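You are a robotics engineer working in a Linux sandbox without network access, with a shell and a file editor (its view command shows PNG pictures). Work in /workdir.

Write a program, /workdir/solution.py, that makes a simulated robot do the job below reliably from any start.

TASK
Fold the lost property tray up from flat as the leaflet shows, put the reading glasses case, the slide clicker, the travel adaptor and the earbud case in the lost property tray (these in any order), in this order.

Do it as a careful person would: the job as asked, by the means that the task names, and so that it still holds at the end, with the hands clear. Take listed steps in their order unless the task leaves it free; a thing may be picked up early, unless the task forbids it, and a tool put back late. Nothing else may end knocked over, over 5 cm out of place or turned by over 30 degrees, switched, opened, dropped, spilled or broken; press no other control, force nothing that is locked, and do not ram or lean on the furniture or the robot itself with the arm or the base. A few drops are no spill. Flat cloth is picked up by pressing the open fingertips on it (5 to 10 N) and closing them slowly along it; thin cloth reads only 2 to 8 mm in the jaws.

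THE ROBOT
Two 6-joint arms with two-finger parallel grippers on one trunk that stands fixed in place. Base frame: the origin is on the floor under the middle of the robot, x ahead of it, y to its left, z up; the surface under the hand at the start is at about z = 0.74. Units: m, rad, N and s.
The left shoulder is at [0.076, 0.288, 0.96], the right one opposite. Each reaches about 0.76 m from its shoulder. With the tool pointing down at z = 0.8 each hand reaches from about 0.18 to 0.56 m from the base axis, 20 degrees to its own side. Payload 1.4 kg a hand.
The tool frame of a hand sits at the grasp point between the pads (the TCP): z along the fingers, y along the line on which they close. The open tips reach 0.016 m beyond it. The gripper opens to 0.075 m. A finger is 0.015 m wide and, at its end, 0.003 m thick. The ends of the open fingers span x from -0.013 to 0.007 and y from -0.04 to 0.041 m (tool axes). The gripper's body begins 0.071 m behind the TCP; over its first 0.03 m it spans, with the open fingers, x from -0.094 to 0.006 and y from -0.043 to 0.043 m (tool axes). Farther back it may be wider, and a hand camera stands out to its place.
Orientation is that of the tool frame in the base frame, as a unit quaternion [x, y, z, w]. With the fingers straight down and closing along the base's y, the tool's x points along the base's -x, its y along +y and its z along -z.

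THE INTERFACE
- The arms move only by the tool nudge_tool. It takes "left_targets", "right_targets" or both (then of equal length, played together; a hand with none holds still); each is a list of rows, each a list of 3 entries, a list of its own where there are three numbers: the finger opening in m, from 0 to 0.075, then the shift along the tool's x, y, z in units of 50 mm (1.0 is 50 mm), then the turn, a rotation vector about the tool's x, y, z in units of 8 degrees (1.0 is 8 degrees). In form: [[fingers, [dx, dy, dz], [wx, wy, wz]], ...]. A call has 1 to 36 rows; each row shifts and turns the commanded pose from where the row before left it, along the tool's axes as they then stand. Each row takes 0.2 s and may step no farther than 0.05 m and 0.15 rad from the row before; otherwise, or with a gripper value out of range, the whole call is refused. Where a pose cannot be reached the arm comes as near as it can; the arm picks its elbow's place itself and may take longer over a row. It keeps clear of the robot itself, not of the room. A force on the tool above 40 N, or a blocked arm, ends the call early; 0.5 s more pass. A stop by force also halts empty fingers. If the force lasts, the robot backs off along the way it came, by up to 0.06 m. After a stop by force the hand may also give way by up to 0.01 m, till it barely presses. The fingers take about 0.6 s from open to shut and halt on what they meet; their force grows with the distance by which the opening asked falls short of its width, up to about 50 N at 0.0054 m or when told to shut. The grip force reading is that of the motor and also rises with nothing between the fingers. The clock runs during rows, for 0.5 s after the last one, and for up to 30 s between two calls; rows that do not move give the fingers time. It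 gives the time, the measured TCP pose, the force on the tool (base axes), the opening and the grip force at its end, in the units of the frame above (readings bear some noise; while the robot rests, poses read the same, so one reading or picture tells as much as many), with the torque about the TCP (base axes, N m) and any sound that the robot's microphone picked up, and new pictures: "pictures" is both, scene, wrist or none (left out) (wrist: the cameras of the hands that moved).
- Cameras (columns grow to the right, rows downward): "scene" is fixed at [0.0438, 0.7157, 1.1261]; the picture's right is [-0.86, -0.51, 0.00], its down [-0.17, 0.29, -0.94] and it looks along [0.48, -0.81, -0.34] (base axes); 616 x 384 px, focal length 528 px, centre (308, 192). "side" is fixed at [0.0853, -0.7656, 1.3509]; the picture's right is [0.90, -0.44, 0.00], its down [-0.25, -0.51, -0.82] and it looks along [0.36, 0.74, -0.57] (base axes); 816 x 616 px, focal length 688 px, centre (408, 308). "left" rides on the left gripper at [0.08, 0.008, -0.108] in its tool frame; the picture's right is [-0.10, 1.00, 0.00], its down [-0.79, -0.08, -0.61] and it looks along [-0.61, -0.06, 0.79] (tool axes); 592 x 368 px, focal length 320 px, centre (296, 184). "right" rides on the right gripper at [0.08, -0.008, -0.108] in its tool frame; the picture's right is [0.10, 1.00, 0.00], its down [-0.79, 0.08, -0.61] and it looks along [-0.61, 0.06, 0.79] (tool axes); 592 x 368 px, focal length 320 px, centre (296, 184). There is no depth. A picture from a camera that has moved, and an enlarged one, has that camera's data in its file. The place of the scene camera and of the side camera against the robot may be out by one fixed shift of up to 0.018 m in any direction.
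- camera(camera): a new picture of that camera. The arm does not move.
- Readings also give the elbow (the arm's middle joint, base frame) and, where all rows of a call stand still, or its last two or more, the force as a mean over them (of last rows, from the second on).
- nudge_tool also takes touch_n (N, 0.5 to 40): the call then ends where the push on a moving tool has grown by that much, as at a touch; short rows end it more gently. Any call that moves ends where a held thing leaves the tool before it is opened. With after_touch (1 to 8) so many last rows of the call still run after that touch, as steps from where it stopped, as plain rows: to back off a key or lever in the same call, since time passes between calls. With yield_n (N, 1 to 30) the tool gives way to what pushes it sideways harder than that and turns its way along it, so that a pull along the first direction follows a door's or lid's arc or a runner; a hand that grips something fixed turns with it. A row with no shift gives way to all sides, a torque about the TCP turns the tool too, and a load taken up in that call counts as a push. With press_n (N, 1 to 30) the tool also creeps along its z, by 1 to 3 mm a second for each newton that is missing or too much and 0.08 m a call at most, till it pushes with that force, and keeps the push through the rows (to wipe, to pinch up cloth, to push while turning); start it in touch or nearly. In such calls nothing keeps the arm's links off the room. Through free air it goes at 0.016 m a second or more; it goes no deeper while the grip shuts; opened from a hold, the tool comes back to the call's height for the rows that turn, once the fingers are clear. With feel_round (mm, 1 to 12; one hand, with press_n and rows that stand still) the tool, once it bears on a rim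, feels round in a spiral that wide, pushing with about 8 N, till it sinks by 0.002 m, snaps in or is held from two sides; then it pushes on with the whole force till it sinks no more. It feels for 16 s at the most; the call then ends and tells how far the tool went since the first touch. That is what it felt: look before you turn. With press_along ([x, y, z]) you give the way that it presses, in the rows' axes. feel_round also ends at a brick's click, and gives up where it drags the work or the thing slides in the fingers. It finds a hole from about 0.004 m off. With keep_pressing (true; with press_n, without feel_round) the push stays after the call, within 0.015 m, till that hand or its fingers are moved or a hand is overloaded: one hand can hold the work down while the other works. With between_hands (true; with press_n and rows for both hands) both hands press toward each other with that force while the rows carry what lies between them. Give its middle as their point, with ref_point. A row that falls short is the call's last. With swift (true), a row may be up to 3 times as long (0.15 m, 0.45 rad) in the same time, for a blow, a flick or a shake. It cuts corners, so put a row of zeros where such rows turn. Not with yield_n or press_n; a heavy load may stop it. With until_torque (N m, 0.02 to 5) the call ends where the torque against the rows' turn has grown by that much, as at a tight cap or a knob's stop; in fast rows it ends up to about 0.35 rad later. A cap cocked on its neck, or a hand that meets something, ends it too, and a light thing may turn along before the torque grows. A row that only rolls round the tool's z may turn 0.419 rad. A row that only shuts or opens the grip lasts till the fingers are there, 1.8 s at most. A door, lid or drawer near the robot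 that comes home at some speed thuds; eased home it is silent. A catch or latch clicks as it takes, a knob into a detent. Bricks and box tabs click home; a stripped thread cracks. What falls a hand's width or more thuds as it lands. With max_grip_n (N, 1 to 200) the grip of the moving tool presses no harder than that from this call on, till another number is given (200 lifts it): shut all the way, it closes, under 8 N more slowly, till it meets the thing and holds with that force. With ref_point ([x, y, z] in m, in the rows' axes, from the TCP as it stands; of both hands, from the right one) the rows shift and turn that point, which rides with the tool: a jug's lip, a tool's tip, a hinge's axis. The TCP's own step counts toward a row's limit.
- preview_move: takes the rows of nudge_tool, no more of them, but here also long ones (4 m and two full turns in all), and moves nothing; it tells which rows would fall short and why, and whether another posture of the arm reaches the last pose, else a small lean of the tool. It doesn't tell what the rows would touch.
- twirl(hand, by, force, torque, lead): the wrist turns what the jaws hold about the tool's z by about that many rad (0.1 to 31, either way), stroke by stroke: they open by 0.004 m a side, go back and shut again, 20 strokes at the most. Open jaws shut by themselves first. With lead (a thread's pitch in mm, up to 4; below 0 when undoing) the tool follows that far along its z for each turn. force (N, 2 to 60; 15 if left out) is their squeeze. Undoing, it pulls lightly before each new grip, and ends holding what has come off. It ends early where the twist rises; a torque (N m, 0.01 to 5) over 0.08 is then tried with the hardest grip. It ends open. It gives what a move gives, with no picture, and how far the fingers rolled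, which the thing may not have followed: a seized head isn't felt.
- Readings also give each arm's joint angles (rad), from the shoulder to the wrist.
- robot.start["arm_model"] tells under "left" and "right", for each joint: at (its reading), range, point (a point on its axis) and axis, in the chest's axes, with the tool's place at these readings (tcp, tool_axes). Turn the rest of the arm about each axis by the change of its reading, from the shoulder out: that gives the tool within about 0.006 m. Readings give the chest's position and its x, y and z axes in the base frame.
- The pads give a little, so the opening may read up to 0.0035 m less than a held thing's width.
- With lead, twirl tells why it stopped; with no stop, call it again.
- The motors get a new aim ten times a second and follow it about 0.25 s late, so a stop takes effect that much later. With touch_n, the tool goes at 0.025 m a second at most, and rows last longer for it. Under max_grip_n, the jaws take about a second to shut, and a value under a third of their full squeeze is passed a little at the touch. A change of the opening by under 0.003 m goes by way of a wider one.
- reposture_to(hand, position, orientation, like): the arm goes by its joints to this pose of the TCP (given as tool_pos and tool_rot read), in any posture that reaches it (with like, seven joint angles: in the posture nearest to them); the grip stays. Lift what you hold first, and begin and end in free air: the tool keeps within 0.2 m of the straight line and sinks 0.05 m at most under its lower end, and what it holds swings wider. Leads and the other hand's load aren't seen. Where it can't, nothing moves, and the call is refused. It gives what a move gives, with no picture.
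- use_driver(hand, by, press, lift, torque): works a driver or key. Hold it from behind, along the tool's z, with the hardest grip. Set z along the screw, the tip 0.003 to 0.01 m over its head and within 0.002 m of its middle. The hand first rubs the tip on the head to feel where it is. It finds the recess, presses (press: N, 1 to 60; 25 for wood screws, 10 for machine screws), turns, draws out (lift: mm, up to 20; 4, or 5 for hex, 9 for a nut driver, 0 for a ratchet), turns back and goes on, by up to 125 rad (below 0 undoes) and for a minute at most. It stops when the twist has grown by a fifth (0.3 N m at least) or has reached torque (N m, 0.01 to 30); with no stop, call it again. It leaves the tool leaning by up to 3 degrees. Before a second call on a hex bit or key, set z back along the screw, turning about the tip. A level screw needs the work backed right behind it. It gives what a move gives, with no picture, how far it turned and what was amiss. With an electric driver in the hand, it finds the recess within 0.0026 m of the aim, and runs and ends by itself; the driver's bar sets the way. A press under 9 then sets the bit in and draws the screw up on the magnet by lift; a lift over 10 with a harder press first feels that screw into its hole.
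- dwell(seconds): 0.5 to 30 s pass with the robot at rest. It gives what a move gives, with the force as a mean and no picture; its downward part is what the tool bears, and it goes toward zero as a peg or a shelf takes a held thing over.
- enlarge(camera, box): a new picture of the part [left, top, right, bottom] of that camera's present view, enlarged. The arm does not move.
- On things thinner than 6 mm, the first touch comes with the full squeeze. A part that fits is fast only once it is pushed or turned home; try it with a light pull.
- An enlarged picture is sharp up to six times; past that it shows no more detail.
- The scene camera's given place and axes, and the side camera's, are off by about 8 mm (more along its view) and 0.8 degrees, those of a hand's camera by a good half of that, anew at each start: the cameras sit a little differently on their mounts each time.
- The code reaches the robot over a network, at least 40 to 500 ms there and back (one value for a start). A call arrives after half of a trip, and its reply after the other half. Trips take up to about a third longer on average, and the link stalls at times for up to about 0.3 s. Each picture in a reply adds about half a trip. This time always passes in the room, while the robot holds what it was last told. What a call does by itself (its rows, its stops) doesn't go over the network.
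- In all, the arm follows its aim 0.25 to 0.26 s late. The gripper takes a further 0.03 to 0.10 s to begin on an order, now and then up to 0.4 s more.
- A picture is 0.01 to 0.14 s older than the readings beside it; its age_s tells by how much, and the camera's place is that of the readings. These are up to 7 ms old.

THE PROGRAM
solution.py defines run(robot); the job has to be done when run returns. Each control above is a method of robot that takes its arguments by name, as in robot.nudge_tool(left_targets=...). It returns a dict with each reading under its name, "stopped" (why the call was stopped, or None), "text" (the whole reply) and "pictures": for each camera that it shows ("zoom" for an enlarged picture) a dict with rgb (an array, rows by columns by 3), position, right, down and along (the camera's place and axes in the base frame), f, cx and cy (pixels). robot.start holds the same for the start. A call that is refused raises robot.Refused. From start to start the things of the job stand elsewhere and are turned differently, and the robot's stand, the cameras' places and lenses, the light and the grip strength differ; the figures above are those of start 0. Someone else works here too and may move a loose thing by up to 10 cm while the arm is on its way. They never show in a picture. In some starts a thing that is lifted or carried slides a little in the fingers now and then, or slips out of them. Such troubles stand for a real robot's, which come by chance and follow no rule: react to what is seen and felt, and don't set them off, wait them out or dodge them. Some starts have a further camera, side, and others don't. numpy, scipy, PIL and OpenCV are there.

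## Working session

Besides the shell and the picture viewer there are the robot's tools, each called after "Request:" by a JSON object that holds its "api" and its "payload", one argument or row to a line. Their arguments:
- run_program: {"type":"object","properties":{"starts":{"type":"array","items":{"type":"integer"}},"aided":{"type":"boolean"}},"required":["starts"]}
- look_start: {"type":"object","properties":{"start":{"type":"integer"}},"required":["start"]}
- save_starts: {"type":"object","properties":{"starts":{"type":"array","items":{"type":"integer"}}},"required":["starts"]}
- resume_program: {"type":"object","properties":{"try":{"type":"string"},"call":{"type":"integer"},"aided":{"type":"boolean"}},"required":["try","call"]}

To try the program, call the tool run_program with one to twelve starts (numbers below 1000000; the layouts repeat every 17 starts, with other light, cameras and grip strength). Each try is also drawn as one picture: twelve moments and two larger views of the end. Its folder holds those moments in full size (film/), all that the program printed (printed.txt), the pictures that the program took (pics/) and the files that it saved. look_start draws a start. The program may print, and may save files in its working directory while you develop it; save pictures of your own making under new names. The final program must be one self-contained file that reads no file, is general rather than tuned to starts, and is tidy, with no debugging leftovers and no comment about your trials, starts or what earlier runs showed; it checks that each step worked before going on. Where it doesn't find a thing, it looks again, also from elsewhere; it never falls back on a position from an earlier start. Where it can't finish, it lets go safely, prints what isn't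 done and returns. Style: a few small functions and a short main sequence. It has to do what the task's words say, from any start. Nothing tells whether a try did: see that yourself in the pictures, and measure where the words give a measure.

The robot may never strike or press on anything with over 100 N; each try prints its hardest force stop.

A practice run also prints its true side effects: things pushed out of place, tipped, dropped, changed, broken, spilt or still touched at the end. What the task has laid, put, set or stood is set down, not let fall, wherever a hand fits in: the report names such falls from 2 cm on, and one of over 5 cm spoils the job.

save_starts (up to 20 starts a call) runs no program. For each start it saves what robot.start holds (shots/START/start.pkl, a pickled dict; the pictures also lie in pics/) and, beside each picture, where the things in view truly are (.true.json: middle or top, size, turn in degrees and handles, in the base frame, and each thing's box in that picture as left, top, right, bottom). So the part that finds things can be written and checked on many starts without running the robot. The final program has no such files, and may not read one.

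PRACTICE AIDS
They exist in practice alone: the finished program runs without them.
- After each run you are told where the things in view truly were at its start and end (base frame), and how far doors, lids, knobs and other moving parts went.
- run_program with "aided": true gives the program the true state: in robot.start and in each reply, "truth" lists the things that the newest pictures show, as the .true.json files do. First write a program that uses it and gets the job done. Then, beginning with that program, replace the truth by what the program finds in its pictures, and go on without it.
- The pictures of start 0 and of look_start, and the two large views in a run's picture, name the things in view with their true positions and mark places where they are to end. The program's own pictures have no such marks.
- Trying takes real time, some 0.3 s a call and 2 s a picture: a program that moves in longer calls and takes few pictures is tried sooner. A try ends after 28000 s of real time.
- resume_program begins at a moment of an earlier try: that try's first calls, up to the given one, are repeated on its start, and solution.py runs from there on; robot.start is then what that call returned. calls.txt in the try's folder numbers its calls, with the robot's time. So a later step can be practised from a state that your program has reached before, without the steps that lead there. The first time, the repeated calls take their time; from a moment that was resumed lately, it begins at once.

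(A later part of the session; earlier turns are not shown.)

Request:
{"api": "run_program", "payload": {
  "starts": [51,52,53,56,59,60,61,63,64,65,66,67],
  "aided": true
}}

```text
start 51: the program ran to its end; ended at 1108 s after 621 calls; force stops 0; side effects: none; picture: runs/105_start51/film.png
truly, at the start (base frame, m): lost property tray middle [0.438, -0.128, 0.741], turned 80.0 degrees; reading glasses case middle [0.513, 0.19, 0.756], turned 59.0 degrees; lost property tray inside top [0.435, -0.127, 0.743], turned 80.0 degrees; slide clicker middle [0.685, -0.329, 0.75], turned -48.0 degrees; travel adaptor middle [0.379, -0.402, 0.759], turned -49.0 degrees; earbud case middle [0.32, 0.279, 0.752], turned -13.0 degrees; lost property tray right back ear middle [0.366, 0.042, 0.741], turned to 0.0 degrees (shut 90.0, open 0.0); lost property tray right wall top middle [0.471, 0.049, 0.741], turned to 0.0 degrees (shut 90.0, open 0.0); lost property tray right inner wall middle [0.476, 0.078, 0.741], turned to 0.0 degrees (shut 90.0, open 0.0); lost property tray right outer wall middle [0.465, 0.019, 0.741], turned to 0.0 degrees (shut 90.0, open 0.0); lost property tray back wall middle [0.337, -0.11, 0.741], turned to 0.0 degrees (shut 90.0, open 0.0); lost property tray left back ear middle [0.311, -0.262, 0.741], turned to 0.0 degrees (shut 90.0, open 0.0); lost property tray left outer wall middle [0.412, -0.276, 0.741], turned to 0.0 degrees (shut 90.0, open 0.0); lost property tray right front ear middle [0.566, 0.005, 0.741], turned to 0.0 degrees (shut 90.0, open 0.0); lost property tray left wall top middle [0.406, -0.305, 0.741], turned to 0.0 degrees (shut 90.0, open 0.0); lost property tray left inner wall middle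 [0.401, -0.334, 0.741], turned to 0.0 degrees (shut 90.0, open 0.0)
truly, at the end (base frame, m): lost property tray middle [0.4, -0.039, 0.741], turned 92.0 degrees; reading glasses case middle [0.365, -0.003, 0.759], turned 2.0 degrees; lost property tray inside top [0.396, -0.039, 0.743], turned 92.0 degrees; slide clicker middle [0.444, -0.077, 0.753], turned 2.0 degrees; travel adaptor middle [0.377, -0.111, 0.762], turned 2.0 degrees; earbud case middle [0.429, 0.038, 0.755], turned -89.0 degrees; lost property tray left back ear middle [0.362, -0.161, 0.768], turned to 89.6 degrees (shut 90.0, open 0.0); lost property tray left wall top middle [0.405, -0.159, 0.795], turned to 90.1 degrees (shut 90.0, open 0.0); lost property tray left outer wall middle [0.405, -0.163, 0.768], turned to 89.4 degrees (shut 90.0, open 0.0); lost property tray left inner wall middle [0.405, -0.155, 0.768], turned to 89.1 degrees (shut 90.0, open 0.0); lost property tray left front ear middle [0.448, -0.157, 0.768], turned to 89.6 degrees (shut 90.0, open 0.0); lost property tray right wall top middle [0.395, 0.081, 0.794], turned to 91.5 degrees (shut 90.0, open 0.0); lost property tray right back ear middle [0.352, 0.079, 0.768], turned to 89.6 degrees (shut 90.0, open 0.0); lost property tray right outer wall middle [0.395, 0.084, 0.768], turned to 89.5 degrees (shut 90.0, open 0.0); lost property tray back wall middle [0.322, -0.042, 0.768], turned to 87.3 degrees (shut 90.0, open 0.0); lost property tray right inner wall middle [0.395, 0.077, 0.768], turned to 87.8 degrees (shut 90.0, open 0.0)
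truly, parts that move: lost property tray right back ear turns from 90 (shut) to 0 (open) degrees: 0 at the start, -1 to 152 on the way, 89.6 at the end; lost property tray right wall top turns from 90 (shut) to 0 (open) degrees: 0 at the start, -0.2 to 103.3 on the way, 91.5 at the end; lost property tray right inner wall turns from 90 (shut) to 0 (open) degrees: 0 at the start, 0 to 109.4 on the way, 87.8 at the end; lost property tray right outer wall turns from 90 (shut) to 0 (open) degrees: 0 at the start, 0 to 89.9 on the way, 89.5 at the end; lost property tray back wall turns from 90 (shut) to 0 (open) degrees: 0 at the start, 0 to 134.7 on the way, 87.3 at the end; lost property tray left back ear turns from 90 (shut) to 0 (open) degrees: 0 at the start, -1 to 151.5 on the way, 89.6 at the end; lost property tray left outer wall turns from 90 (shut) to 0 (open) degrees: 0 at the start, 0 to 90.9 on the way, 89.4 at the end; lost property tray right front ear turns from 90 (shut) to 0 (open) degrees: 0 at the start, -20.8 to 150.7 on the way, 89.6 at the end
The tray is folded and the four things are in it.

start 52: the program ran to its end; ended at 957 s after 518 calls; force stops 0; side effects: none; picture: runs/105_start52/film.png
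truly, at the start (base frame, m): lost property tray middle [0.389, -0.071, 0.741], turned -71.0 degrees; reading glasses case middle [0.348, 0.264, 0.756], turned 164.0 degrees; lost property tray inside top [0.393, -0.07, 0.743], turned -71.0 degrees; slide clicker middle [0.453, -0.344, 0.75], turned 89.0 degrees; travel adaptor middle [0.39, -0.456, 0.759], turned 119.0 degrees; earbud case middle [0.562, 0.303, 0.752], turned 137.0 degrees; lost property tray right front ear middle [0.343, -0.25, 0.741], turned to 0.0 degrees (shut 90.0, open 0.0); lost property tray right outer wall middle [0.438, -0.213, 0.741], turned to 0.0 degrees (shut 90.0, open 0.0); lost property tray right wall top middle [0.448, -0.241, 0.741], turned to 0.0 degrees (shut 90.0, open 0.0); lost property tray front wall middle [0.292, -0.105, 0.741], turned to 0.0 degrees (shut 90.0, open 0.0); lost property tray left front ear middle [0.243, 0.042, 0.741], turned to 0.0 degrees (shut 90.0, open 0.0); lost property tray right inner wall middle [0.457, -0.269, 0.741], turned to 0.0 degrees (shut 90.0, open 0.0); lost property tray left wall top middle [0.331, 0.099, 0.741], turned to 0.0 degrees (shut 90.0, open 0.0); lost property tray left outer wall middle [0.341, 0.071, 0.741], turned to 0.0 degrees (shut 90.0, open 0.0); lost property tray left inner wall middle [0.322, 0.127, 0.741], turned to 0.0 degrees (shut 90.0, open 0.0); lost property tray right back ear middle [0.536, -0.184, 0.741], turned to 0.0 degrees (shut 90.0, open 0.0)
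truly, at the end (base frame, m): lost property tray middle [0.391, -0.045, 0.741], turned -87.0 degrees; reading glasses case middle [0.354, -0.001, 0.759], turned 4.0 degrees; lost property tray inside top [0.395, -0.044, 0.743], turned -87.0 degrees; slide clicker middle [0.434, -0.088, 0.753], turned -177.0 degrees; travel adaptor middle [0.369, -0.12, 0.762], turned -177.0 degrees; earbud case middle [0.417, 0.018, 0.755], turned 94.0 degrees; lost property tray right front ear middle [0.355, -0.167, 0.768], turned to 89.6 degrees (shut 90.0, open 0.0); lost property tray right wall top middle [0.398, -0.165, 0.794], turned to 93.9 degrees (shut 90.0, open 0.0); lost property tray right outer wall middle [0.398, -0.168, 0.768], turned to 89.5 degrees (shut 90.0, open 0.0); lost property tray right inner wall middle [0.398, -0.161, 0.768], turned to 85.3 degrees (shut 90.0, open 0.0); lost property tray right back ear middle [0.441, -0.162, 0.768], turned to 89.6 degrees (shut 90.0, open 0.0); lost property tray left wall top middle [0.385, 0.076, 0.795], turned to 89.2 degrees (shut 90.0, open 0.0); lost property tray left front ear middle [0.342, 0.073, 0.768], turned to 89.6 degrees (shut 90.0, open 0.0); lost property tray left outer wall middle [0.385, 0.079, 0.768], turned to 89.4 degrees (shut 90.0, open 0.0); lost property tray front wall middle [0.314, -0.049, 0.768], turned to 87.4 degrees (shut 90.0, open 0.0); lost property tray left inner wall middle [0.385, 0.072, 0.769], turned to 90.1 degrees (shut 90.0, open 0.0)
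truly, parts that move: lost property tray right front ear turns from 90 (shut) to 0 (open) degrees: 0 at the start, -3.7 to 151.3 on the way, 89.6 at the end; lost property tray right outer wall turns from 90 (shut) to 0 (open) degrees: 0 at the start, 0 to 90.5 on the way, 89.5 at the end; lost property tray right wall top turns from 90 (shut) to 0 (open) degrees: 0 at the start, -0.2 to 104.9 on the way, 93.9 at the end; lost property tray front wall turns from 90 (shut) to 0 (open) degrees: 0 at the start, 0 to 137.3 on the way, 87.4 at the end; lost property tray left front ear turns from 90 (shut) to 0 (open) degrees: 0 at the start, -3.7 to 151.8 on the way, 89.6 at the end; lost property tray right inner wall turns from 90 (shut) to 0 (open) degrees: 0 at the start, 0 to 109.6 on the way, 85.3 at the end; lost property tray left wall top turns from 90 (shut) to 0 (open) degrees: 0 at the start, -0.2 to 104.1 on the way, 89.2 at the end; lost property tray left outer wall turns from 90 (shut) to 0 (open) degrees: 0 at the start, 0 to 90.5 on the way, 89.4 at the end
The tray is folded and the four things are in it.

start 53: the program ran to its end; ended at 936 s after 519 calls; force stops 0; side effects: none; picture: runs/105_start53/film.png
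truly, at the start (base frame, m): lost property tray middle [0.323, 0.027, 0.741], turned -112.0 degrees; reading glasses case middle [0.381, 0.398, 0.756], turned -54.0 degrees; lost property tray inside top [0.327, 0.025, 0.743], turned -112.0 degrees; slide clicker middle [0.534, -0.228, 0.75], turned -57.0 degrees; travel adaptor middle [0.406, -0.377, 0.759], turned 124.0 degrees; earbud case middle [0.244, 0.233, 0.752], turned -131.0 degrees; lost property tray left outer wall middle [0.379, 0.166, 0.741], turned to 0.0 degrees (shut 90.0, open 0.0); lost property tray left wall top middle [0.39, 0.194, 0.741], turned to 0.0 degrees (shut 90.0, open 0.0); lost property tray left inner wall middle [0.401, 0.221, 0.741], turned to 0.0 degrees (shut 90.0, open 0.0); lost property tray left front ear middle [0.286, 0.208, 0.741], turned to 0.0 degrees (shut 90.0, open 0.0); lost property tray left back ear middle [0.475, 0.132, 0.741], turned to 0.0 degrees (shut 90.0, open 0.0); lost property tray right outer wall middle [0.268, -0.113, 0.741], turned to 0.0 degrees (shut 90.0, open 0.0); lost property tray right wall top middle [0.257, -0.141, 0.741], turned to 0.0 degrees (shut 90.0, open 0.0); lost property tray right back ear middle [0.361, -0.155, 0.741], turned to 0.0 degrees (shut 90.0, open 0.0); lost property tray right inner wall middle [0.246, -0.168, 0.741], turned to 0.0 degrees (shut 90.0, open 0.0); lost property tray front wall middle [0.228, 0.065, 0.741], turned to 0.0 degrees (shut 90.0, open 0.0)
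truly, at the end (base frame, m): lost property tray middle [0.382, 0.034, 0.741], turned -90.0 degrees; reading glasses case middle [0.454, 0.457, 0.756], turned -48.0 degrees; lost property tray inside top [0.386, 0.034, 0.743], turned -90.0 degrees; slide clicker middle [0.534, -0.228, 0.75], turned -57.0 degrees; travel adaptor middle [0.406, -0.377, 0.759], turned 124.0 degrees; earbud case middle [0.299, 0.467, 0.752], turned -144.0 degrees; lost property tray left wall top middle [0.382, 0.154, 0.794], turned to 93.8 degrees (shut 90.0, open 0.0); lost property tray left front ear middle [0.338, 0.154, 0.768], turned to 89.6 degrees (shut 90.0, open 0.0); lost property tray left outer wall middle [0.382, 0.157, 0.768], turned to 89.5 degrees (shut 90.0, open 0.0); lost property tray left inner wall middle [0.382, 0.15, 0.768], turned to 85.4 degrees (shut 90.0, open 0.0); lost property tray right wall top middle [0.382, -0.087, 0.794], turned to 93.5 degrees (shut 90.0, open 0.0); lost property tray right front ear middle [0.339, -0.087, 0.768], turned to 89.6 degrees (shut 90.0, open 0.0); lost property tray left back ear middle [0.425, 0.154, 0.769], turned to 89.6 degrees (shut 90.0, open 0.0); lost property tray right outer wall middle [0.382, -0.09, 0.768], turned to 89.5 degrees (shut 90.0, open 0.0); lost property tray right inner wall middle [0.382, -0.083, 0.768], turned to 85.7 degrees (shut 90.0, open 0.0); lost property tray right back ear middle [0.426, -0.086, 0.769], turned to 89.6 degrees (shut 90.0, open 0.0)
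truly, parts that move: lost property tray left outer wall turns from 90 (shut) to 0 (open) degrees: 0 at the start, 0 to 90.5 on the way, 89.5 at the end; lost property tray left wall top turns from 90 (shut) to 0 (open) degrees: 0 at the start, -0.2 to 105.1 on the way, 93.8 at the end; lost property tray left inner wall turns from 90 (shut) to 0 (open) degrees: 0 at the start, 0 to 100.5 on the way, 85.4 at the end; lost property tray left front ear turns from 90 (shut) to 0 (open) degrees: 0 at the start, -3.4 to 151.3 on the way, 89.6 at the end; lost property tray left back ear turns from 90 (shut) to 0 (open) degrees: 0 at the start, -22.6 to 149.6 on the way, 89.6 at the end; lost property tray right outer wall turns from 90 (shut) to 0 (open) degrees: 0 at the start, 0 to 90.7 on the way, 89.5 at the end; lost property tray right wall top turns from 90 (shut) to 0 (open) degrees: 0 at the start, -0.2 to 99.3 on the way, 93.5 at the end; lost property tray right back ear turns from 90 (shut) to 0 (open) degrees: 0 at the start, -22.6 to 151 on the way, 89.6 at the end
Stopped: the reading glasses case cannot be put in. Not done: put the things in the tray

start 56: the program ran to its end; ended at 899 s after 480 calls; force stops 3, the hardest at 40 N; side effects: none; picture: runs/105_start56/film.png
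truly, at the start (base frame, m): lost property tray middle [0.52, -0.026, 0.741], turned -111.0 degrees; reading glasses case middle [0.489, 0.335, 0.756], turned -113.0 degrees; lost property tray inside top [0.524, -0.028, 0.743], turned -111.0 degrees; slide clicker middle [0.529, -0.332, 0.75], turned 32.0 degrees; travel adaptor middle [0.383, -0.288, 0.759], turned -9.0 degrees; earbud case middle [0.363, 0.217, 0.752], turned -16.0 degrees; lost property tray front wall middle [0.423, 0.01, 0.741], turned to 0.0 degrees (shut 90.0, open 0.0); lost property tray left front ear middle [0.479, 0.154, 0.741], turned to 0.0 degrees (shut 90.0, open 0.0); lost property tray right front ear middle [0.37, -0.135, 0.741], turned to 0.0 degrees (shut 90.0, open 0.0); lost property tray left outer wall middle [0.573, 0.114, 0.741], turned to 0.0 degrees (shut 90.0, open 0.0); lost property tray left wall top middle [0.583, 0.142, 0.741], turned to 0.0 degrees (shut 90.0, open 0.0); lost property tray left inner wall middle [0.593, 0.17, 0.741], turned to 0.0 degrees (shut 90.0, open 0.0); lost property tray right outer wall middle [0.467, -0.167, 0.741], turned to 0.0 degrees (shut 90.0, open 0.0); lost property tray right wall top middle [0.457, -0.195, 0.741], turned to 0.0 degrees (shut 90.0, open 0.0); lost property tray right inner wall middle [0.447, -0.222, 0.741], turned to 0.0 degrees (shut 90.0, open 0.0); lost property tray back wall middle [0.617, -0.062, 0.741], turned to 0.0 degrees (shut 90.0, open 0.0)
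truly, at the end (base frame, m): lost property tray middle [0.4, -0.023, 0.741], turned -91.0 degrees; reading glasses case middle [0.489, 0.335, 0.756], turned -113.0 degrees; lost property tray inside top [0.404, -0.023, 0.743], turned -91.0 degrees; slide clicker middle [0.39, -0.419, 0.75], turned 68.0 degrees; travel adaptor middle [0.491, -0.377, 0.759], turned -102.0 degrees; earbud case middle [0.36, 0.401, 0.752], turned 22.0 degrees; lost property tray right inner wall middle [0.398, -0.185, 0.79], turned to 69.8 degrees (shut 90.0, open 0.0); lost property tray right wall top middle [0.398, -0.197, 0.765], turned to 29.3 degrees (shut 90.0, open 0.0); lost property tray right front ear middle [0.355, -0.149, 0.768], turned to 79.9 degrees (shut 90.0, open 0.0); lost property tray right outer wall middle [0.398, -0.171, 0.752], turned to 23.1 degrees (shut 90.0, open 0.0); lost property tray left front ear middle [0.358, 0.097, 0.768], turned to 89.6 degrees (shut 90.0, open 0.0); lost property tray left wall top middle [0.401, 0.097, 0.795], turned to 85.8 degrees (shut 90.0, open 0.0); lost property tray right back ear middle [0.44, -0.145, 0.766], turned to 87.8 degrees (shut 90.0, open 0.0); lost property tray left outer wall middle [0.401, 0.1, 0.768], turned to 89.5 degrees (shut 90.0, open 0.0); lost property tray left inner wall middle [0.401, 0.093, 0.769], turned to 93.4 degrees (shut 90.0, open 0.0); lost property tray left back ear middle [0.443, 0.096, 0.766], turned to 89.7 degrees (shut 90.0, open 0.0)
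truly, parts that move: lost property tray front wall turns from 90 (shut) to 0 (open) degrees: 0 at the start, 0 to 136.9 on the way, 88 at the end; lost property tray left front ear turns from 90 (shut) to 0 (open) degrees: 0 at the start, -3.2 to 151.8 on the way, 89.6 at the end; lost property tray right front ear turns from 90 (shut) to 0 (open) degrees: 0 at the start, -3.3 to 151.5 on the way, 79.9 at the end; lost property tray left outer wall turns from 90 (shut) to 0 (open) degrees: 0 at the start, -0.4 to 90.4 on the way, 89.5 at the end; lost property tray left wall top turns from 90 (shut) to 0 (open) degrees: 0 at the start, -0.2 to 98.8 on the way, 85.8 at the end; lost property tray left inner wall turns from 90 (shut) to 0 (open) degrees: 0 at the start, 0 to 109.6 on the way, 93.4 at the end; lost property tray right outer wall turns from 90 (shut) to 0 (open) degrees: 0 at the start, 0 to 90.5 on the way, 23.1 at the end; lost property tray right wall top turns from 90 (shut) to 0 (open) degrees: 0 at the start, -0.2 to 99.1 on the way, 29.3 at the end
Stopped: the tabs of an end wall do not click. Not done: fold the end walls up and lock them; put the things in the tray

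start 59: the program ran to its end; ended at 706 s after 357 calls; force stops 0; side effects: none; picture: runs/105_start59/film.png
truly, at the start (base frame, m): lost property tray middle [0.408, -0.037, 0.741], turned 73.0 degrees; reading glasses case middle [0.442, 0.473, 0.756], turned -33.0 degrees; lost property tray inside top [0.404, -0.036, 0.743], turned 73.0 degrees; slide clicker middle [0.551, -0.238, 0.75], turned -83.0 degrees; travel adaptor middle [0.299, -0.332, 0.759], turned -121.0 degrees; earbud case middle [0.323, 0.353, 0.752], turned 34.0 degrees; lost property tray right back ear middle [0.356, 0.141, 0.741], turned to 0.0 degrees (shut 90.0, open 0.0); lost property tray right wall top middle [0.46, 0.135, 0.741], turned to 0.0 degrees (shut 90.0, open 0.0); lost property tray right inner wall middle [0.469, 0.163, 0.741], turned to 0.0 degrees (shut 90.0, open 0.0); lost property tray right outer wall middle [0.452, 0.107, 0.741], turned to 0.0 degrees (shut 90.0, open 0.0); lost property tray left back ear middle [0.265, -0.154, 0.741], turned to 0.0 degrees (shut 90.0, open 0.0); lost property tray left outer wall middle [0.364, -0.18, 0.741], turned to 0.0 degrees (shut 90.0, open 0.0); lost property tray back wall middle [0.309, -0.007, 0.741], turned to 0.0 degrees (shut 90.0, open 0.0); lost property tray left wall top middle [0.355, -0.209, 0.741], turned to 0.0 degrees (shut 90.0, open 0.0); lost property tray left inner wall middle [0.346, -0.237, 0.741], turned to 0.0 degrees (shut 90.0, open 0.0); lost property tray right front ear middle [0.55, 0.081, 0.741], turned to 0.0 degrees (shut 90.0, open 0.0)
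truly, at the end (base frame, m): lost property tray middle [0.364, -0.023, 0.741], turned 82.0 degrees; reading glasses case middle [0.442, 0.473, 0.756], turned -33.0 degrees; lost property tray inside top [0.36, -0.022, 0.743], turned 82.0 degrees; slide clicker middle [0.405, -0.415, 0.75], turned -113.0 degrees; travel adaptor middle [0.276, -0.372, 0.759], turned -114.0 degrees; earbud case middle [0.323, 0.353, 0.752], turned 34.0 degrees; lost property tray left inner wall middle [0.333, -0.23, 0.742], turned to 0.1 degrees (shut 90.0, open 0.0); lost property tray left wall top middle [0.337, -0.201, 0.742], turned to -0.1 degrees (shut 90.0, open 0.0); lost property tray right back ear middle [0.286, 0.145, 0.744], turned to -0.3 degrees (shut 90.0, open 0.0); lost property tray left back ear middle [0.24, -0.161, 0.744], turned to -0.3 degrees (shut 90.0, open 0.0); lost property tray right inner wall middle [0.394, 0.184, 0.742], turned to 0.0 degrees (shut 90.0, open 0.0); lost property tray left outer wall middle [0.342, -0.171, 0.742], turned to 0.0 degrees (shut 90.0, open 0.0); lost property tray right wall top middle [0.39, 0.155, 0.742], turned to -0.0 degrees (shut 90.0, open 0.0); lost property tray right outer wall middle [0.386, 0.125, 0.742], turned to 0.0 degrees (shut 90.0, open 0.0); lost property tray left front ear middle [0.442, -0.191, 0.744], turned to 0.2 degrees (shut 90.0, open 0.0); lost property tray right front ear middle [0.487, 0.115, 0.744], turned to 0.1 degrees (shut 90.0, open 0.0)
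truly, parts that move: lost property tray right back ear turns from 90 (shut) to 0 (open) degrees: 0 at the start, -0.3 to 0.2 on the way, -0.3 at the end; lost property tray right wall top turns from 90 (shut) to 0 (open) degrees: 0 at the start, -0.2 to 0 on the way, -0 at the end; lost property tray right inner wall turns from 90 (shut) to 0 (open) degrees: 0 at the start, 0 to 0.2 on the way, 0 at the end; lost property tray right outer wall turns from 90 (shut) to 0 (open) degrees: 0 at the start, -0.2 to 1.6 on the way, 0 at the end; lost property tray left back ear turns from 90 (shut) to 0 (open) degrees: 0 at the start, -0.3 to 0.1 on the way, -0.3 at the end; lost property tray left outer wall turns from 90 (shut) to 0 (open) degrees: 0 at the start, -0.1 to 2.8 on the way, 0 at the end; lost property tray back wall turns from 90 (shut) to 0 (open) degrees: 0 at the start, 0 to 22.6 on the way, 7 at the end; lost property tray left wall top turns from 90 (shut) to 0 (open) degrees: 0 at the start, -0.2 to 0 on the way, -0.1 at the end
Stopped: the tray does not slide into place. Not done: fold the long walls up; fold the ears in; fold the end walls up and lock them; put the things in the tray

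start 60: the program ran to its end; ended at 932 s after 453 calls; force stops 0; side effects: none; picture: runs/105_start60/film.png
truly, at the start (base frame, m): lost property tray middle [0.34, 0.124, 0.741], turned 105.0 degrees; reading glasses case middle [0.372, 0.541, 0.756], turned -35.0 degrees; lost property tray inside top [0.336, 0.123, 0.743], turned 105.0 degrees; slide clicker middle [0.344, -0.373, 0.75], turned 92.0 degrees; travel adaptor middle [0.503, -0.25, 0.759], turned 161.0 degrees; earbud case middle [0.251, 0.458, 0.752], turned 92.0 degrees; lost property tray right front ear middle [0.398, 0.299, 0.741], turned to 0.0 degrees (shut 90.0, open 0.0); lost property tray right outer wall middle [0.301, 0.269, 0.741], turned to 0.0 degrees (shut 90.0, open 0.0); lost property tray right wall top middle [0.293, 0.298, 0.741], turned to 0.0 degrees (shut 90.0, open 0.0); lost property tray right inner wall middle [0.286, 0.326, 0.741], turned to 0.0 degrees (shut 90.0, open 0.0); lost property tray front wall middle [0.439, 0.151, 0.741], turned to 0.0 degrees (shut 90.0, open 0.0); lost property tray right back ear middle [0.201, 0.246, 0.741], turned to 0.0 degrees (shut 90.0, open 0.0); lost property tray back wall middle [0.24, 0.097, 0.741], turned to 0.0 degrees (shut 90.0, open 0.0); lost property tray left outer wall middle [0.379, -0.021, 0.741], turned to 0.0 degrees (shut 90.0, open 0.0); lost property tray left front ear middle [0.478, 0.001, 0.741], turned to 0.0 degrees (shut 90.0, open 0.0); lost property tray left wall top middle [0.387, -0.05, 0.741], turned to 0.0 degrees (shut 90.0, open 0.0)
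truly, at the end (base frame, m): lost property tray middle [0.405, 0.049, 0.741], turned 92.0 degrees; reading glasses case middle [0.372, 0.541, 0.756], turned -35.0 degrees; lost property tray inside top [0.401, 0.049, 0.743], turned 92.0 degrees; slide clicker middle [0.344, -0.373, 0.75], turned 92.0 degrees; travel adaptor middle [0.503, -0.25, 0.759], turned 161.0 degrees; earbud case middle [0.251, 0.458, 0.752], turned 92.0 degrees; lost property tray right back ear middle [0.357, 0.168, 0.769], turned to 89.6 degrees (shut 90.0, open 0.0); lost property tray right wall top middle [0.401, 0.169, 0.794], turned to 92.2 degrees (shut 90.0, open 0.0); lost property tray right outer wall middle [0.401, 0.173, 0.768], turned to 89.4 degrees (shut 90.0, open 0.0); lost property tray right inner wall middle [0.401, 0.165, 0.768], turned to 87.0 degrees (shut 90.0, open 0.0); lost property tray right front ear middle [0.445, 0.171, 0.769], turned to 89.6 degrees (shut 90.0, open 0.0); lost property tray left back ear middle [0.366, -0.073, 0.769], turned to 89.6 degrees (shut 90.0, open 0.0); lost property tray left wall top middle [0.41, -0.071, 0.795], turned to 85.9 degrees (shut 90.0, open 0.0); lost property tray left outer wall middle [0.41, -0.074, 0.768], turned to 89.5 degrees (shut 90.0, open 0.0); lost property tray left inner wall middle [0.41, -0.067, 0.769], turned to 93.3 degrees (shut 90.0, open 0.0); lost property tray back wall middle [0.327, 0.046, 0.768], turned to 86.1 degrees (shut 90.0, open 0.0)
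truly, parts that move: lost property tray right front ear turns from 90 (shut) to 0 (open) degrees: 0 at the start, -22.5 to 150.7 on the way, 89.6 at the end; lost property tray right outer wall turns from 90 (shut) to 0 (open) degrees: 0 at the start, 0 to 90.5 on the way, 89.4 at the end; lost property tray right wall top turns from 90 (shut) to 0 (open) degrees: 0 at the start, -0.2 to 101.8 on the way, 92.2 at the end; lost property tray right inner wall turns from 90 (shut) to 0 (open) degrees: 0 at the start, 0 to 101.3 on the way, 87 at the end; lost property tray front wall turns from 90 (shut) to 0 (open) degrees: 0 at the start, 0 to 144.3 on the way, 86.2 at the end; lost property tray right back ear turns from 90 (shut) to 0 (open) degrees: 0 at the start, -2.8 to 150.9 on the way, 89.6 at the end; lost property tray back wall turns from 90 (shut) to 0 (open) degrees: 0 at the start, 0 to 136.6 on the way, 86.1 at the end; lost property tray left outer wall turns from 90 (shut) to 0 (open) degrees: 0 at the start, 0 to 90.6 on the way, 89.5 at the end
Stopped: the reading glasses case cannot be put in. Not done: put the things in the tray

start 61: the program ran to its end; ended at 937 s after 431 calls; force stops 0; side effects: none; picture: runs/105_start61/film.png
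truly, at the start (base frame, m): lost property tray middle [0.409, -0.13, 0.741], turned -96.0 degrees; reading glasses case middle [0.656, 0.287, 0.756], turned 169.0 degrees; lost property tray inside top [0.413, -0.13, 0.743], turned -96.0 degrees; slide clicker middle [0.437, -0.422, 0.75], turned -132.0 degrees; travel adaptor middle [0.337, -0.477, 0.759], turned -158.0 degrees; earbud case middle [0.414, 0.218, 0.752], turned -129.0 degrees; lost property tray right front ear middle [0.292, -0.273, 0.741], turned to 0.0 degrees (shut 90.0, open 0.0); lost property tray right outer wall middle [0.394, -0.279, 0.741], turned to 0.0 degrees (shut 90.0, open 0.0); lost property tray right wall top middle [0.391, -0.309, 0.741], turned to 0.0 degrees (shut 90.0, open 0.0); lost property tray right inner wall middle [0.388, -0.338, 0.741], turned to 0.0 degrees (shut 90.0, open 0.0); lost property tray front wall middle [0.307, -0.119, 0.741], turned to 0.0 degrees (shut 90.0, open 0.0); lost property tray left front ear middle [0.324, 0.034, 0.741], turned to 0.0 degrees (shut 90.0, open 0.0); lost property tray right back ear middle [0.495, -0.294, 0.741], turned to 0.0 degrees (shut 90.0, open 0.0); lost property tray left wall top middle [0.428, 0.049, 0.741], turned to 0.0 degrees (shut 90.0, open 0.0); lost property tray left outer wall middle [0.425, 0.02, 0.741], turned to 0.0 degrees (shut 90.0, open 0.0); lost property tray left inner wall middle [0.431, 0.079, 0.741], turned to 0.0 degrees (shut 90.0, open 0.0)
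truly, at the end (base frame, m): lost property tray middle [0.373, -0.041, 0.741], turned -90.0 degrees; reading glasses case middle [0.724, 0.271, 0.756], turned 157.0 degrees; lost property tray inside top [0.377, -0.041, 0.743], turned -90.0 degrees; slide clicker middle [0.437, -0.422, 0.75], turned -132.0 degrees; travel adaptor middle [0.337, -0.477, 0.759], turned -158.0 degrees; earbud case middle [0.363, 0.377, 0.752], turned -162.0 degrees; lost property tray right wall top middle [0.373, -0.161, 0.794], turned to 94.1 degrees (shut 90.0, open 0.0); lost property tray right front ear middle [0.329, -0.16, 0.768], turned to 89.6 degrees (shut 90.0, open 0.0); lost property tray right outer wall middle [0.373, -0.164, 0.768], turned to 89.5 degrees (shut 90.0, open 0.0); lost property tray right inner wall middle [0.373, -0.157, 0.768], turned to 85.2 degrees (shut 90.0, open 0.0); lost property tray right back ear middle [0.416, -0.161, 0.768], turned to 89.6 degrees (shut 90.0, open 0.0); lost property tray left wall top middle [0.374, 0.08, 0.795], turned to 89.9 degrees (shut 90.0, open 0.0); lost property tray left front ear middle [0.331, 0.08, 0.768], turned to 89.6 degrees (shut 90.0, open 0.0); lost property tray left outer wall middle [0.374, 0.083, 0.768], turned to 89.5 degrees (shut 90.0, open 0.0); lost property tray left inner wall middle [0.374, 0.076, 0.768], turned to 89.3 degrees (shut 90.0, open 0.0); lost property tray left back ear middle [0.417, 0.079, 0.768], turned to 89.6 degrees (shut 90.0, open 0.0)
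truly, parts that move: lost property tray right front ear turns from 90 (shut) to 0 (open) degrees: 0 at the start, -3.8 to 151.7 on the way, 89.6 at the end; lost property tray right outer wall turns from 90 (shut) to 0 (open) degrees: 0 at the start, 0 to 90.9 on the way, 89.5 at the end; lost property tray right wall top turns from 90 (shut) to 0 (open) degrees: 0 at the start, -0.2 to 99.7 on the way, 94.1 at the end; lost property tray right inner wall turns from 90 (shut) to 0 (open) degrees: 0 at the start, 0 to 99.2 on the way, 85.2 at the end; lost property tray front wall turns from 90 (shut) to 0 (open) degrees: 0 at the start, 0 to 137.4 on the way, 87.8 at the end; lost property tray left front ear turns from 90 (shut) to 0 (open) degrees: 0 at the start, -3.8 to 151.8 on the way, 89.6 at the end; lost property tray right back ear turns from 90 (shut) to 0 (open) degrees: 0 at the start, -20.9 to 150.5 on the way, 89.6 at the end; lost property tray left wall top turns from 90 (shut) to 0 (open) degrees: 0 at the start, -0.1 to 104.6 on the way, 89.9 at the end
Stopped: the reading glasses case is out of reach. Not done: put the things in the tray

start 63: the program ran to its end; ended at 826 s after 436 calls; force stops 3, the hardest at 40 N; side effects: none; picture: runs/105_start63/film.png
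truly, at the start (base frame, m): lost property tray middle [0.48, -0.045, 0.741], turned 91.0 degrees; reading glasses case middle [0.537, 0.362, 0.756], turned 128.0 degrees; lost property tray inside top [0.476, -0.045, 0.743], turned 91.0 degrees; slide clicker middle [0.391, -0.47, 0.75], turned -13.0 degrees; travel adaptor middle [0.436, -0.352, 0.759], turned 31.0 degrees; earbud case middle [0.404, 0.291, 0.752], turned 146.0 degrees; lost property tray right back ear middle [0.374, 0.107, 0.741], turned to 0.0 degrees (shut 90.0, open 0.0); lost property tray back wall middle [0.376, -0.048, 0.741], turned to 0.0 degrees (shut 90.0, open 0.0); lost property tray left back ear middle [0.382, -0.202, 0.741], turned to 0.0 degrees (shut 90.0, open 0.0); lost property tray right outer wall middle [0.476, 0.105, 0.741], turned to 0.0 degrees (shut 90.0, open 0.0); lost property tray right wall top middle [0.475, 0.135, 0.741], turned to 0.0 degrees (shut 90.0, open 0.0); lost property tray right inner wall middle [0.474, 0.164, 0.741], turned to 0.0 degrees (shut 90.0, open 0.0); lost property tray left outer wall middle [0.483, -0.195, 0.741], turned to 0.0 degrees (shut 90.0, open 0.0); lost property tray left wall top middle [0.484, -0.225, 0.741], turned to 0.0 degrees (shut 90.0, open 0.0); lost property tray left inner wall middle [0.485, -0.254, 0.741], turned to 0.0 degrees (shut 90.0, open 0.0); lost property tray right front ear middle [0.577, 0.112, 0.741], turned to 0.0 degrees (shut 90.0, open 0.0)
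truly, at the end (base frame, m): lost property tray middle [0.415, -0.024, 0.741], turned 88.0 degrees; reading glasses case middle [0.537, 0.362, 0.756], turned 128.0 degrees; lost property tray inside top [0.411, -0.023, 0.743], turned 88.0 degrees; slide clicker middle [0.391, -0.47, 0.75], turned -13.0 degrees; travel adaptor middle [0.484, -0.39, 0.759], turned 76.0 degrees; earbud case middle [0.404, 0.291, 0.752], turned 146.0 degrees; lost property tray left inner wall middle [0.411, -0.161, 0.809], turned to 22.7 degrees (shut 90.0, open 0.0); lost property tray left wall top middle [0.411, -0.179, 0.786], turned to 56.8 degrees (shut 90.0, open 0.0); lost property tray left back ear middle [0.37, -0.143, 0.766], turned to 88.7 degrees (shut 90.0, open 0.0); lost property tray left outer wall middle [0.411, -0.164, 0.762], turned to 51.0 degrees (shut 90.0, open 0.0); lost property tray right wall top middle [0.418, 0.097, 0.794], turned to 93.1 degrees (shut 90.0, open 0.0); lost property tray right back ear middle [0.377, 0.098, 0.766], turned to 89.7 degrees (shut 90.0, open 0.0); lost property tray left front ear middle [0.453, -0.145, 0.766], turned to 88.7 degrees (shut 90.0, open 0.0); lost property tray right outer wall middle [0.418, 0.1, 0.768], turned to 89.5 degrees (shut 90.0, open 0.0); lost property tray right inner wall middle [0.418, 0.093, 0.768], turned to 86.2 degrees (shut 90.0, open 0.0); lost property tray right front ear middle [0.46, 0.095, 0.766], turned to 89.7 degrees (shut 90.0, open 0.0)
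truly, parts that move: lost property tray right back ear turns from 90 (shut) to 0 (open) degrees: 0 at the start, -3.5 to 151.9 on the way, 89.7 at the end; lost property tray back wall turns from 90 (shut) to 0 (open) degrees: 0 at the start, 0 to 136.7 on the way, 91.4 at the end; lost property tray left back ear turns from 90 (shut) to 0 (open) degrees: 0 at the start, -4.1 to 151.2 on the way, 88.7 at the end; lost property tray right outer wall turns from 90 (shut) to 0 (open) degrees: 0 at the start, 0 to 91.3 on the way, 89.5 at the end; lost property tray right wall top turns from 90 (shut) to 0 (open) degrees: 0 at the start, -0.2 to 103.9 on the way, 93.1 at the end; lost property tray right inner wall turns from 90 (shut) to 0 (open) degrees: 0 at the start, 0 to 100.8 on the way, 86.2 at the end; lost property tray left outer wall turns from 90 (shut) to 0 (open) degrees: 0 at the start, 0 to 90.7 on the way, 51 at the end; lost property tray left wall top turns from 90 (shut) to 0 (open) degrees: 0 at the start, -0.2 to 99 on the way, 56.8 at the end
Stopped: the tabs of an end wall do not click. Not done: fold the end walls up and lock them; put the things in the tray

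start 64: the program ran to its end; ended at 765 s after 446 calls; force stops 0; side effects: none; picture: runs/105_start64/film.png
truly, at the start (base frame, m): lost property tray middle [0.401, -0.044, 0.741], turned -99.0 degrees; reading glasses case middle [0.547, 0.386, 0.756], turned -72.0 degrees; lost property tray inside top [0.405, -0.045, 0.743], turned -99.0 degrees; slide clicker middle [0.448, -0.441, 0.75], turned -103.0 degrees; travel adaptor middle [0.391, -0.334, 0.759], turned -71.0 degrees; earbud case middle [0.575, 0.221, 0.752], turned 41.0 degrees; lost property tray right front ear middle [0.277, -0.18, 0.741], turned to 0.0 degrees (shut 90.0, open 0.0); lost property tray right outer wall middle [0.378, -0.192, 0.741], turned to 0.0 degrees (shut 90.0, open 0.0); lost property tray right wall top middle [0.373, -0.222, 0.741], turned to 0.0 degrees (shut 90.0, open 0.0); lost property tray right inner wall middle [0.369, -0.251, 0.741], turned to 0.0 degrees (shut 90.0, open 0.0); lost property tray front wall middle [0.3, -0.028, 0.741], turned to 0.0 degrees (shut 90.0, open 0.0); lost property tray right back ear middle [0.478, -0.212, 0.741], turned to 0.0 degrees (shut 90.0, open 0.0); lost property tray back wall middle [0.503, -0.06, 0.741], turned to 0.0 degrees (shut 90.0, open 0.0); lost property tray left front ear middle [0.325, 0.124, 0.741], turned to 0.0 degrees (shut 90.0, open 0.0); lost property tray left outer wall middle [0.425, 0.104, 0.741], turned to 0.0 degrees (shut 90.0, open 0.0); lost property tray left inner wall middle [0.434, 0.163, 0.741], turned to 0.0 degrees (shut 90.0, open 0.0)
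truly, at the end (base frame, m): lost property tray middle [0.365, -0.014, 0.741], turned -94.0 degrees; reading glasses case middle [0.547, 0.386, 0.756], turned -72.0 degrees; lost property tray inside top [0.369, -0.014, 0.743], turned -94.0 degrees; slide clicker middle [0.448, -0.441, 0.75], turned -103.0 degrees; travel adaptor middle [0.325, -0.386, 0.759], turned -110.0 degrees; earbud case middle [0.575, 0.221, 0.752], turned 41.0 degrees; lost property tray right inner wall middle [0.35, -0.222, 0.742], turned to 0.1 degrees (shut 90.0, open 0.0); lost property tray right front ear middle [0.253, -0.16, 0.745], turned to -0.3 degrees (shut 90.0, open 0.0); lost property tray right wall top middle [0.352, -0.193, 0.742], turned to -0.1 degrees (shut 90.0, open 0.0); lost property tray left front ear middle [0.275, 0.147, 0.745], turned to -0.2 degrees (shut 90.0, open 0.0); lost property tray left inner wall middle [0.38, 0.195, 0.742], turned to 0.1 degrees (shut 90.0, open 0.0); lost property tray right outer wall middle [0.355, -0.163, 0.742], turned to 0.3 degrees (shut 90.0, open 0.0); lost property tray left wall top middle [0.378, 0.166, 0.742], turned to -0.1 degrees (shut 90.0, open 0.0); lost property tray left outer wall middle [0.376, 0.136, 0.742], turned to 0.2 degrees (shut 90.0, open 0.0); lost property tray right back ear middle [0.456, -0.175, 0.745], turned to 0.4 degrees (shut 90.0, open 0.0); lost property tray left back ear middle [0.478, 0.133, 0.745], turned to 0.4 degrees (shut 90.0, open 0.0)
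truly, parts that move: lost property tray right front ear turns from 90 (shut) to 0 (open) degrees: 0 at the start, -0.3 to 0.1 on the way, -0.3 at the end; lost property tray right outer wall turns from 90 (shut) to 0 (open) degrees: 0 at the start, -0.1 to 3.1 on the way, 0.3 at the end; lost property tray right wall top turns from 90 (shut) to 0 (open) degrees: 0 at the start, -0.2 to 0 on the way, -0.1 at the end; lost property tray right inner wall turns from 90 (shut) to 0 (open) degrees: 0 at the start, 0 to 0.2 on the way, 0.1 at the end; lost property tray front wall turns from 90 (shut) to 0 (open) degrees: 0 at the start, -0.1 to 19.9 on the way, 7.5 at the end; lost property tray right back ear turns from 90 (shut) to 0 (open) degrees: 0 at the start, 0 to 0.6 on the way, 0.4 at the end; lost property tray back wall turns from 90 (shut) to 0 (open) degrees: 0 at the start, -0.2 to 43.6 on the way, 7.9 at the end; lost property tray left front ear turns from 90 (shut) to 0 (open) degrees: 0 at the start, -0.3 to 0.2 on the way, -0.2 at the end
Stopped: a long wall does not stay up. Not done: fold the long walls up; fold the ears in; fold the end walls up and lock them; put the things in the tray

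start 65: the program ran to its end; ended at 336 s after 165 calls; force stops 0; side effects: none; picture: runs/105_start65/film.png
truly, at the start (base frame, m): lost property tray middle [0.35, -0.085, 0.741], turned -92.0 degrees; reading glasses case middle [0.427, 0.281, 0.756], turned 42.0 degrees; lost property tray inside top [0.354, -0.085, 0.743], turned -92.0 degrees; slide clicker middle [0.255, -0.422, 0.75], turned -127.0 degrees; travel adaptor middle [0.33, -0.525, 0.759], turned -86.0 degrees; earbud case middle [0.221, 0.335, 0.752], turned 172.0 degrees; lost property tray right wall top middle [0.344, -0.265, 0.741], turned to 0.0 degrees (shut 90.0, open 0.0); lost property tray right outer wall middle [0.345, -0.235, 0.741], turned to 0.0 degrees (shut 90.0, open 0.0); lost property tray right front ear middle [0.243, -0.236, 0.741], turned to 0.0 degrees (shut 90.0, open 0.0); lost property tray right inner wall middle [0.343, -0.294, 0.741], turned to 0.0 degrees (shut 90.0, open 0.0); lost property tray left front ear middle [0.254, 0.073, 0.741], turned to 0.0 degrees (shut 90.0, open 0.0); lost property tray right back ear middle [0.446, -0.243, 0.741], turned to 0.0 degrees (shut 90.0, open 0.0); lost property tray left outer wall middle [0.356, 0.065, 0.741], turned to 0.0 degrees (shut 90.0, open 0.0); lost property tray left wall top middle [0.357, 0.095, 0.741], turned to 0.0 degrees (shut 90.0, open 0.0); lost property tray front wall middle [0.247, -0.081, 0.741], turned to 0.0 degrees (shut 90.0, open 0.0); lost property tray left inner wall middle [0.358, 0.124, 0.741], turned to 0.0 degrees (shut 90.0, open 0.0)
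truly, at the end (base frame, m): lost property tray middle [0.391, -0.056, 0.742], turned -91.0 degrees; reading glasses case middle [0.38, 0.373, 0.756], turned 106.0 degrees; lost property tray inside top [0.395, -0.056, 0.743], turned -91.0 degrees; slide clicker middle [0.255, -0.422, 0.75], turned -127.0 degrees; travel adaptor middle [0.33, -0.525, 0.759], turned -86.0 degrees; earbud case middle [0.221, 0.335, 0.752], turned 172.0 degrees; lost property tray right front ear middle [0.286, -0.209, 0.742], turned to 0.1 degrees (shut 90.0, open 0.0); lost property tray right inner wall middle [0.387, -0.265, 0.742], turned to 0.1 degrees (shut 90.0, open 0.0); lost property tray right wall top middle [0.388, -0.236, 0.742], turned to -0.1 degrees (shut 90.0, open 0.0); lost property tray right outer wall middle [0.388, -0.206, 0.742], turned to 0.0 degrees (shut 90.0, open 0.0); lost property tray left inner wall middle [0.394, 0.153, 0.742], turned to 0.0 degrees (shut 90.0, open 0.0); lost property tray left front ear middle [0.291, 0.1, 0.742], turned to 0.7 degrees (shut 90.0, open 0.0); lost property tray left wall top middle [0.393, 0.124, 0.742], turned to -0.0 degrees (shut 90.0, open 0.0); lost property tray left outer wall middle [0.393, 0.094, 0.742], turned to 0.0 degrees (shut 90.0, open 0.0); lost property tray right back ear middle [0.49, -0.212, 0.742], turned to 0.1 degrees (shut 90.0, open 0.0); lost property tray front wall middle [0.287, -0.054, 0.742], turned to -0.0 degrees (shut 90.0, open 0.0)
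truly, parts that move: lost property tray right wall top turns from 90 (shut) to 0 (open) degrees: 0 at the start, -0.2 to 0 on the way, -0.1 at the end; lost property tray right outer wall turns from 90 (shut) to 0 (open) degrees: 0 at the start, 0 to 0.1 on the way, 0 at the end; lost property tray right front ear turns from 90 (shut) to 0 (open) degrees: 0 at the start, 0 to 0.1 on the way, 0.1 at the end; lost property tray right inner wall turns from 90 (shut) to 0 (open) degrees: 0 at the start, 0 to 0.2 on the way, 0.1 at the end; lost property tray left front ear turns from 90 (shut) to 0 (open) degrees: 0 at the start, 0 to 0.8 on the way, 0.7 at the end; lost property tray right back ear turns from 90 (shut) to 0 (open) degrees: 0 at the start, -0.1 to 0.1 on the way, 0.1 at the end; lost property tray left outer wall turns from 90 (shut) to 0 (open) degrees: 0 at the start, 0 to 0 on the way, 0 at the end; lost property tray left wall top turns from 90 (shut) to 0 (open) degrees: 0 at the start, -0.1 to 0 on the way, -0 at the end
Stopped: a long wall does not lift. Not done: fold the long walls up; fold the ears in; fold the end walls up and lock them; put the things in the tray

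start 66: the program ran to its end; ended at 509 s after 301 calls; force stops 0; side effects: none; picture: runs/105_start66/film.png
truly, at the start (base frame, m): lost property tray middle [0.449, -0.062, 0.741], turned 113.0 degrees; reading glasses case middle [0.62, 0.308, 0.756], turned 116.0 degrees; lost property tray inside top [0.446, -0.063, 0.743], turned 113.0 degrees; slide clicker middle [0.517, -0.468, 0.75], turned 116.0 degrees; travel adaptor middle [0.438, -0.363, 0.759], turned -74.0 degrees; earbud case middle [0.473, 0.302, 0.752], turned 50.0 degrees; lost property tray right inner wall middle [0.366, 0.131, 0.741], turned to 0.0 degrees (shut 90.0, open 0.0); lost property tray right wall top middle [0.378, 0.104, 0.741], turned to 0.0 degrees (shut 90.0, open 0.0); lost property tray right back ear middle [0.295, 0.04, 0.741], turned to 0.0 degrees (shut 90.0, open 0.0); lost property tray right outer wall middle [0.39, 0.076, 0.741], turned to 0.0 degrees (shut 90.0, open 0.0); lost property tray right front ear middle [0.482, 0.121, 0.741], turned to 0.0 degrees (shut 90.0, open 0.0); lost property tray back wall middle [0.355, -0.103, 0.741], turned to 0.0 degrees (shut 90.0, open 0.0); lost property tray left back ear middle [0.417, -0.244, 0.741], turned to 0.0 degrees (shut 90.0, open 0.0); lost property tray left outer wall middle [0.509, -0.199, 0.741], turned to 0.0 degrees (shut 90.0, open 0.0); lost property tray front wall middle [0.544, -0.021, 0.741], turned to 0.0 degrees (shut 90.0, open 0.0); lost property tray left wall top middle [0.521, -0.227, 0.741], turned to 0.0 degrees (shut 90.0, open 0.0)
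truly, at the end (base frame, m): lost property tray middle [0.351, -0.034, 0.742], turned 77.0 degrees; reading glasses case middle [0.62, 0.308, 0.756], turned 116.0 degrees; lost property tray inside top [0.347, -0.034, 0.743], turned 77.0 degrees; slide clicker middle [0.517, -0.468, 0.75], turned 116.0 degrees; travel adaptor middle [0.438, -0.363, 0.759], turned -74.0 degrees; earbud case middle [0.473, 0.302, 0.752], turned 50.0 degrees; lost property tray right back ear middle [0.288, 0.139, 0.748], turned to -0.1 degrees (shut 90.0, open 0.0); lost property tray left inner wall middle [0.303, -0.238, 0.742], turned to -0.3 degrees (shut 90.0, open 0.0); lost property tray left wall top middle [0.31, -0.21, 0.742], turned to -0.2 degrees (shut 90.0, open 0.0); lost property tray right inner wall middle [0.399, 0.169, 0.741], turned to 0.1 degrees (shut 90.0, open 0.0); lost property tray left outer wall middle [0.317, -0.18, 0.742], turned to 0.2 degrees (shut 90.0, open 0.0); lost property tray left back ear middle [0.218, -0.162, 0.749], turned to 0.7 degrees (shut 90.0, open 0.0); lost property tray right wall top middle [0.393, 0.141, 0.742], turned to -0.1 degrees (shut 90.0, open 0.0); lost property tray left front ear middle [0.414, -0.208, 0.749], turned to 0.1 degrees (shut 90.0, open 0.0); lost property tray right outer wall middle [0.386, 0.112, 0.742], turned to -0.0 degrees (shut 90.0, open 0.0); lost property tray right front ear middle [0.485, 0.093, 0.749], turned to 0.0 degrees (shut 90.0, open 0.0)
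truly, parts that move: lost property tray right inner wall turns from 90 (shut) to 0 (open) degrees: 0 at the start, 0 to 0.2 on the way, 0.1 at the end; lost property tray right wall top turns from 90 (shut) to 0 (open) degrees: 0 at the start, -0.2 to 0 on the way, -0.1 at the end; lost property tray right back ear turns from 90 (shut) to 0 (open) degrees: 0 at the start, -0.1 to 0.1 on the way, -0.1 at the end; lost property tray right outer wall turns from 90 (shut) to 0 (open) degrees: 0 at the start, 0 to 1.7 on the way, -0 at the end; lost property tray right front ear turns from 90 (shut) to 0 (open) degrees: 0 at the start, 0 to 0.1 on the way, 0 at the end; lost property tray back wall turns from 90 (shut) to 0 (open) degrees: 0 at the start, 0 to 37.2 on the way, 15.6 at the end; lost property tray left back ear turns from 90 (shut) to 0 (open) degrees: 0 at the start, -0.1 to 1.1 on the way, 0.7 at the end; lost property tray left outer wall turns from 90 (shut) to 0 (open) degrees: 0 at the start, 0 to 2 on the way, 0.2 at the end
Stopped: the tray does not slide into place. Not done: fold the long walls up; fold the ears in; fold the end walls up and lock them; put the things in the tray

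start 67: the program ran to its end; ended at 961 s after 466 calls; force stops 1, the hardest at 40 N; side effects: none; picture: runs/105_start67/film.png
truly, at the start (base frame, m): lost property tray middle [0.332, 0.038, 0.741], turned -92.0 degrees; reading glasses case middle [0.373, 0.377, 0.756], turned 9.0 degrees; lost property tray inside top [0.336, 0.038, 0.743], turned -92.0 degrees; slide clicker middle [0.569, -0.261, 0.75], turned 104.0 degrees; travel adaptor middle [0.297, -0.318, 0.759], turned 51.0 degrees; earbud case middle [0.242, 0.392, 0.752], turned -98.0 degrees; lost property tray left wall top middle [0.339, 0.218, 0.741], turned to 0.0 degrees (shut 90.0, open 0.0); lost property tray left outer wall middle [0.338, 0.188, 0.741], turned to 0.0 degrees (shut 90.0, open 0.0); lost property tray left inner wall middle [0.34, 0.247, 0.741], turned to 0.0 degrees (shut 90.0, open 0.0); lost property tray right front ear middle [0.224, -0.112, 0.741], turned to 0.0 degrees (shut 90.0, open 0.0); lost property tray right outer wall middle [0.326, -0.112, 0.741], turned to 0.0 degrees (shut 90.0, open 0.0); lost property tray right wall top middle [0.325, -0.142, 0.741], turned to 0.0 degrees (shut 90.0, open 0.0); lost property tray front wall middle [0.229, 0.042, 0.741], turned to 0.0 degrees (shut 90.0, open 0.0); lost property tray left back ear middle [0.44, 0.188, 0.741], turned to 0.0 degrees (shut 90.0, open 0.0); lost property tray left front ear middle [0.236, 0.196, 0.741], turned to 0.0 degrees (shut 90.0, open 0.0); lost property tray right inner wall middle [0.324, -0.171, 0.741], turned to 0.0 degrees (shut 90.0, open 0.0)
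truly, at the end (base frame, m): lost property tray middle [0.407, 0.034, 0.741], turned -91.0 degrees; reading glasses case middle [0.368, 0.08, 0.759], turned -179.0 degrees; lost property tray inside top [0.411, 0.034, 0.743], turned -91.0 degrees; slide clicker middle [0.448, -0.006, 0.753], turned 179.0 degrees; travel adaptor middle [0.383, -0.033, 0.762], turned 178.0 degrees; earbud case middle [0.432, 0.115, 0.755], turned 89.0 degrees; lost property tray left wall top middle [0.41, 0.154, 0.795], turned to 90.3 degrees (shut 90.0, open 0.0); lost property tray left front ear middle [0.367, 0.155, 0.767], turned to 89.6 degrees (shut 90.0, open 0.0); lost property tray left outer wall middle [0.41, 0.158, 0.768], turned to 89.5 degrees (shut 90.0, open 0.0); lost property tray left inner wall middle [0.41, 0.151, 0.768], turned to 88.9 degrees (shut 90.0, open 0.0); lost property tray left back ear middle [0.453, 0.153, 0.769], turned to 89.6 degrees (shut 90.0, open 0.0); lost property tray right wall top middle [0.404, -0.086, 0.794], turned to 94.1 degrees (shut 90.0, open 0.0); lost property tray right outer wall middle [0.404, -0.089, 0.768], turned to 89.5 degrees (shut 90.0, open 0.0); lost property tray front wall middle [0.33, 0.036, 0.768], turned to 89.0 degrees (shut 90.0, open 0.0); lost property tray right inner wall middle [0.404, -0.082, 0.768], turned to 85.2 degrees (shut 90.0, open 0.0); lost property tray right back ear middle [0.447, -0.087, 0.769], turned to 89.6 degrees (shut 90.0, open 0.0)
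truly, parts that move: lost property tray left wall top turns from 90 (shut) to 0 (open) degrees: 0 at the start, -0.2 to 101.6 on the way, 90.3 at the end; lost property tray left outer wall turns from 90 (shut) to 0 (open) degrees: 0 at the start, 0 to 90.8 on the way, 89.5 at the end; lost property tray left inner wall turns from 90 (shut) to 0 (open) degrees: 0 at the start, 0 to 110 on the way, 88.9 at the end; lost property tray right front ear turns from 90 (shut) to 0 (open) degrees: 0 at the start, -0.5 to 151.2 on the way, 89.6 at the end; lost property tray right outer wall turns from 90 (shut) to 0 (open) degrees: 0 at the start, 0 to 90.6 on the way, 89.5 at the end; lost property tray right wall top turns from 90 (shut) to 0 (open) degrees: 0 at the start, -0.2 to 103.1 on the way, 94.1 at the end; lost property tray front wall turns from 90 (shut) to 0 (open) degrees: 0 at the start, 0 to 134.4 on the way, 89 at the end; lost property tray left back ear turns from 90 (shut) to 0 (open) degrees: 0 at the start, -25.2 to 150.4 on the way, 89.6 at the end
The tray is folded and the four things are in it.
```

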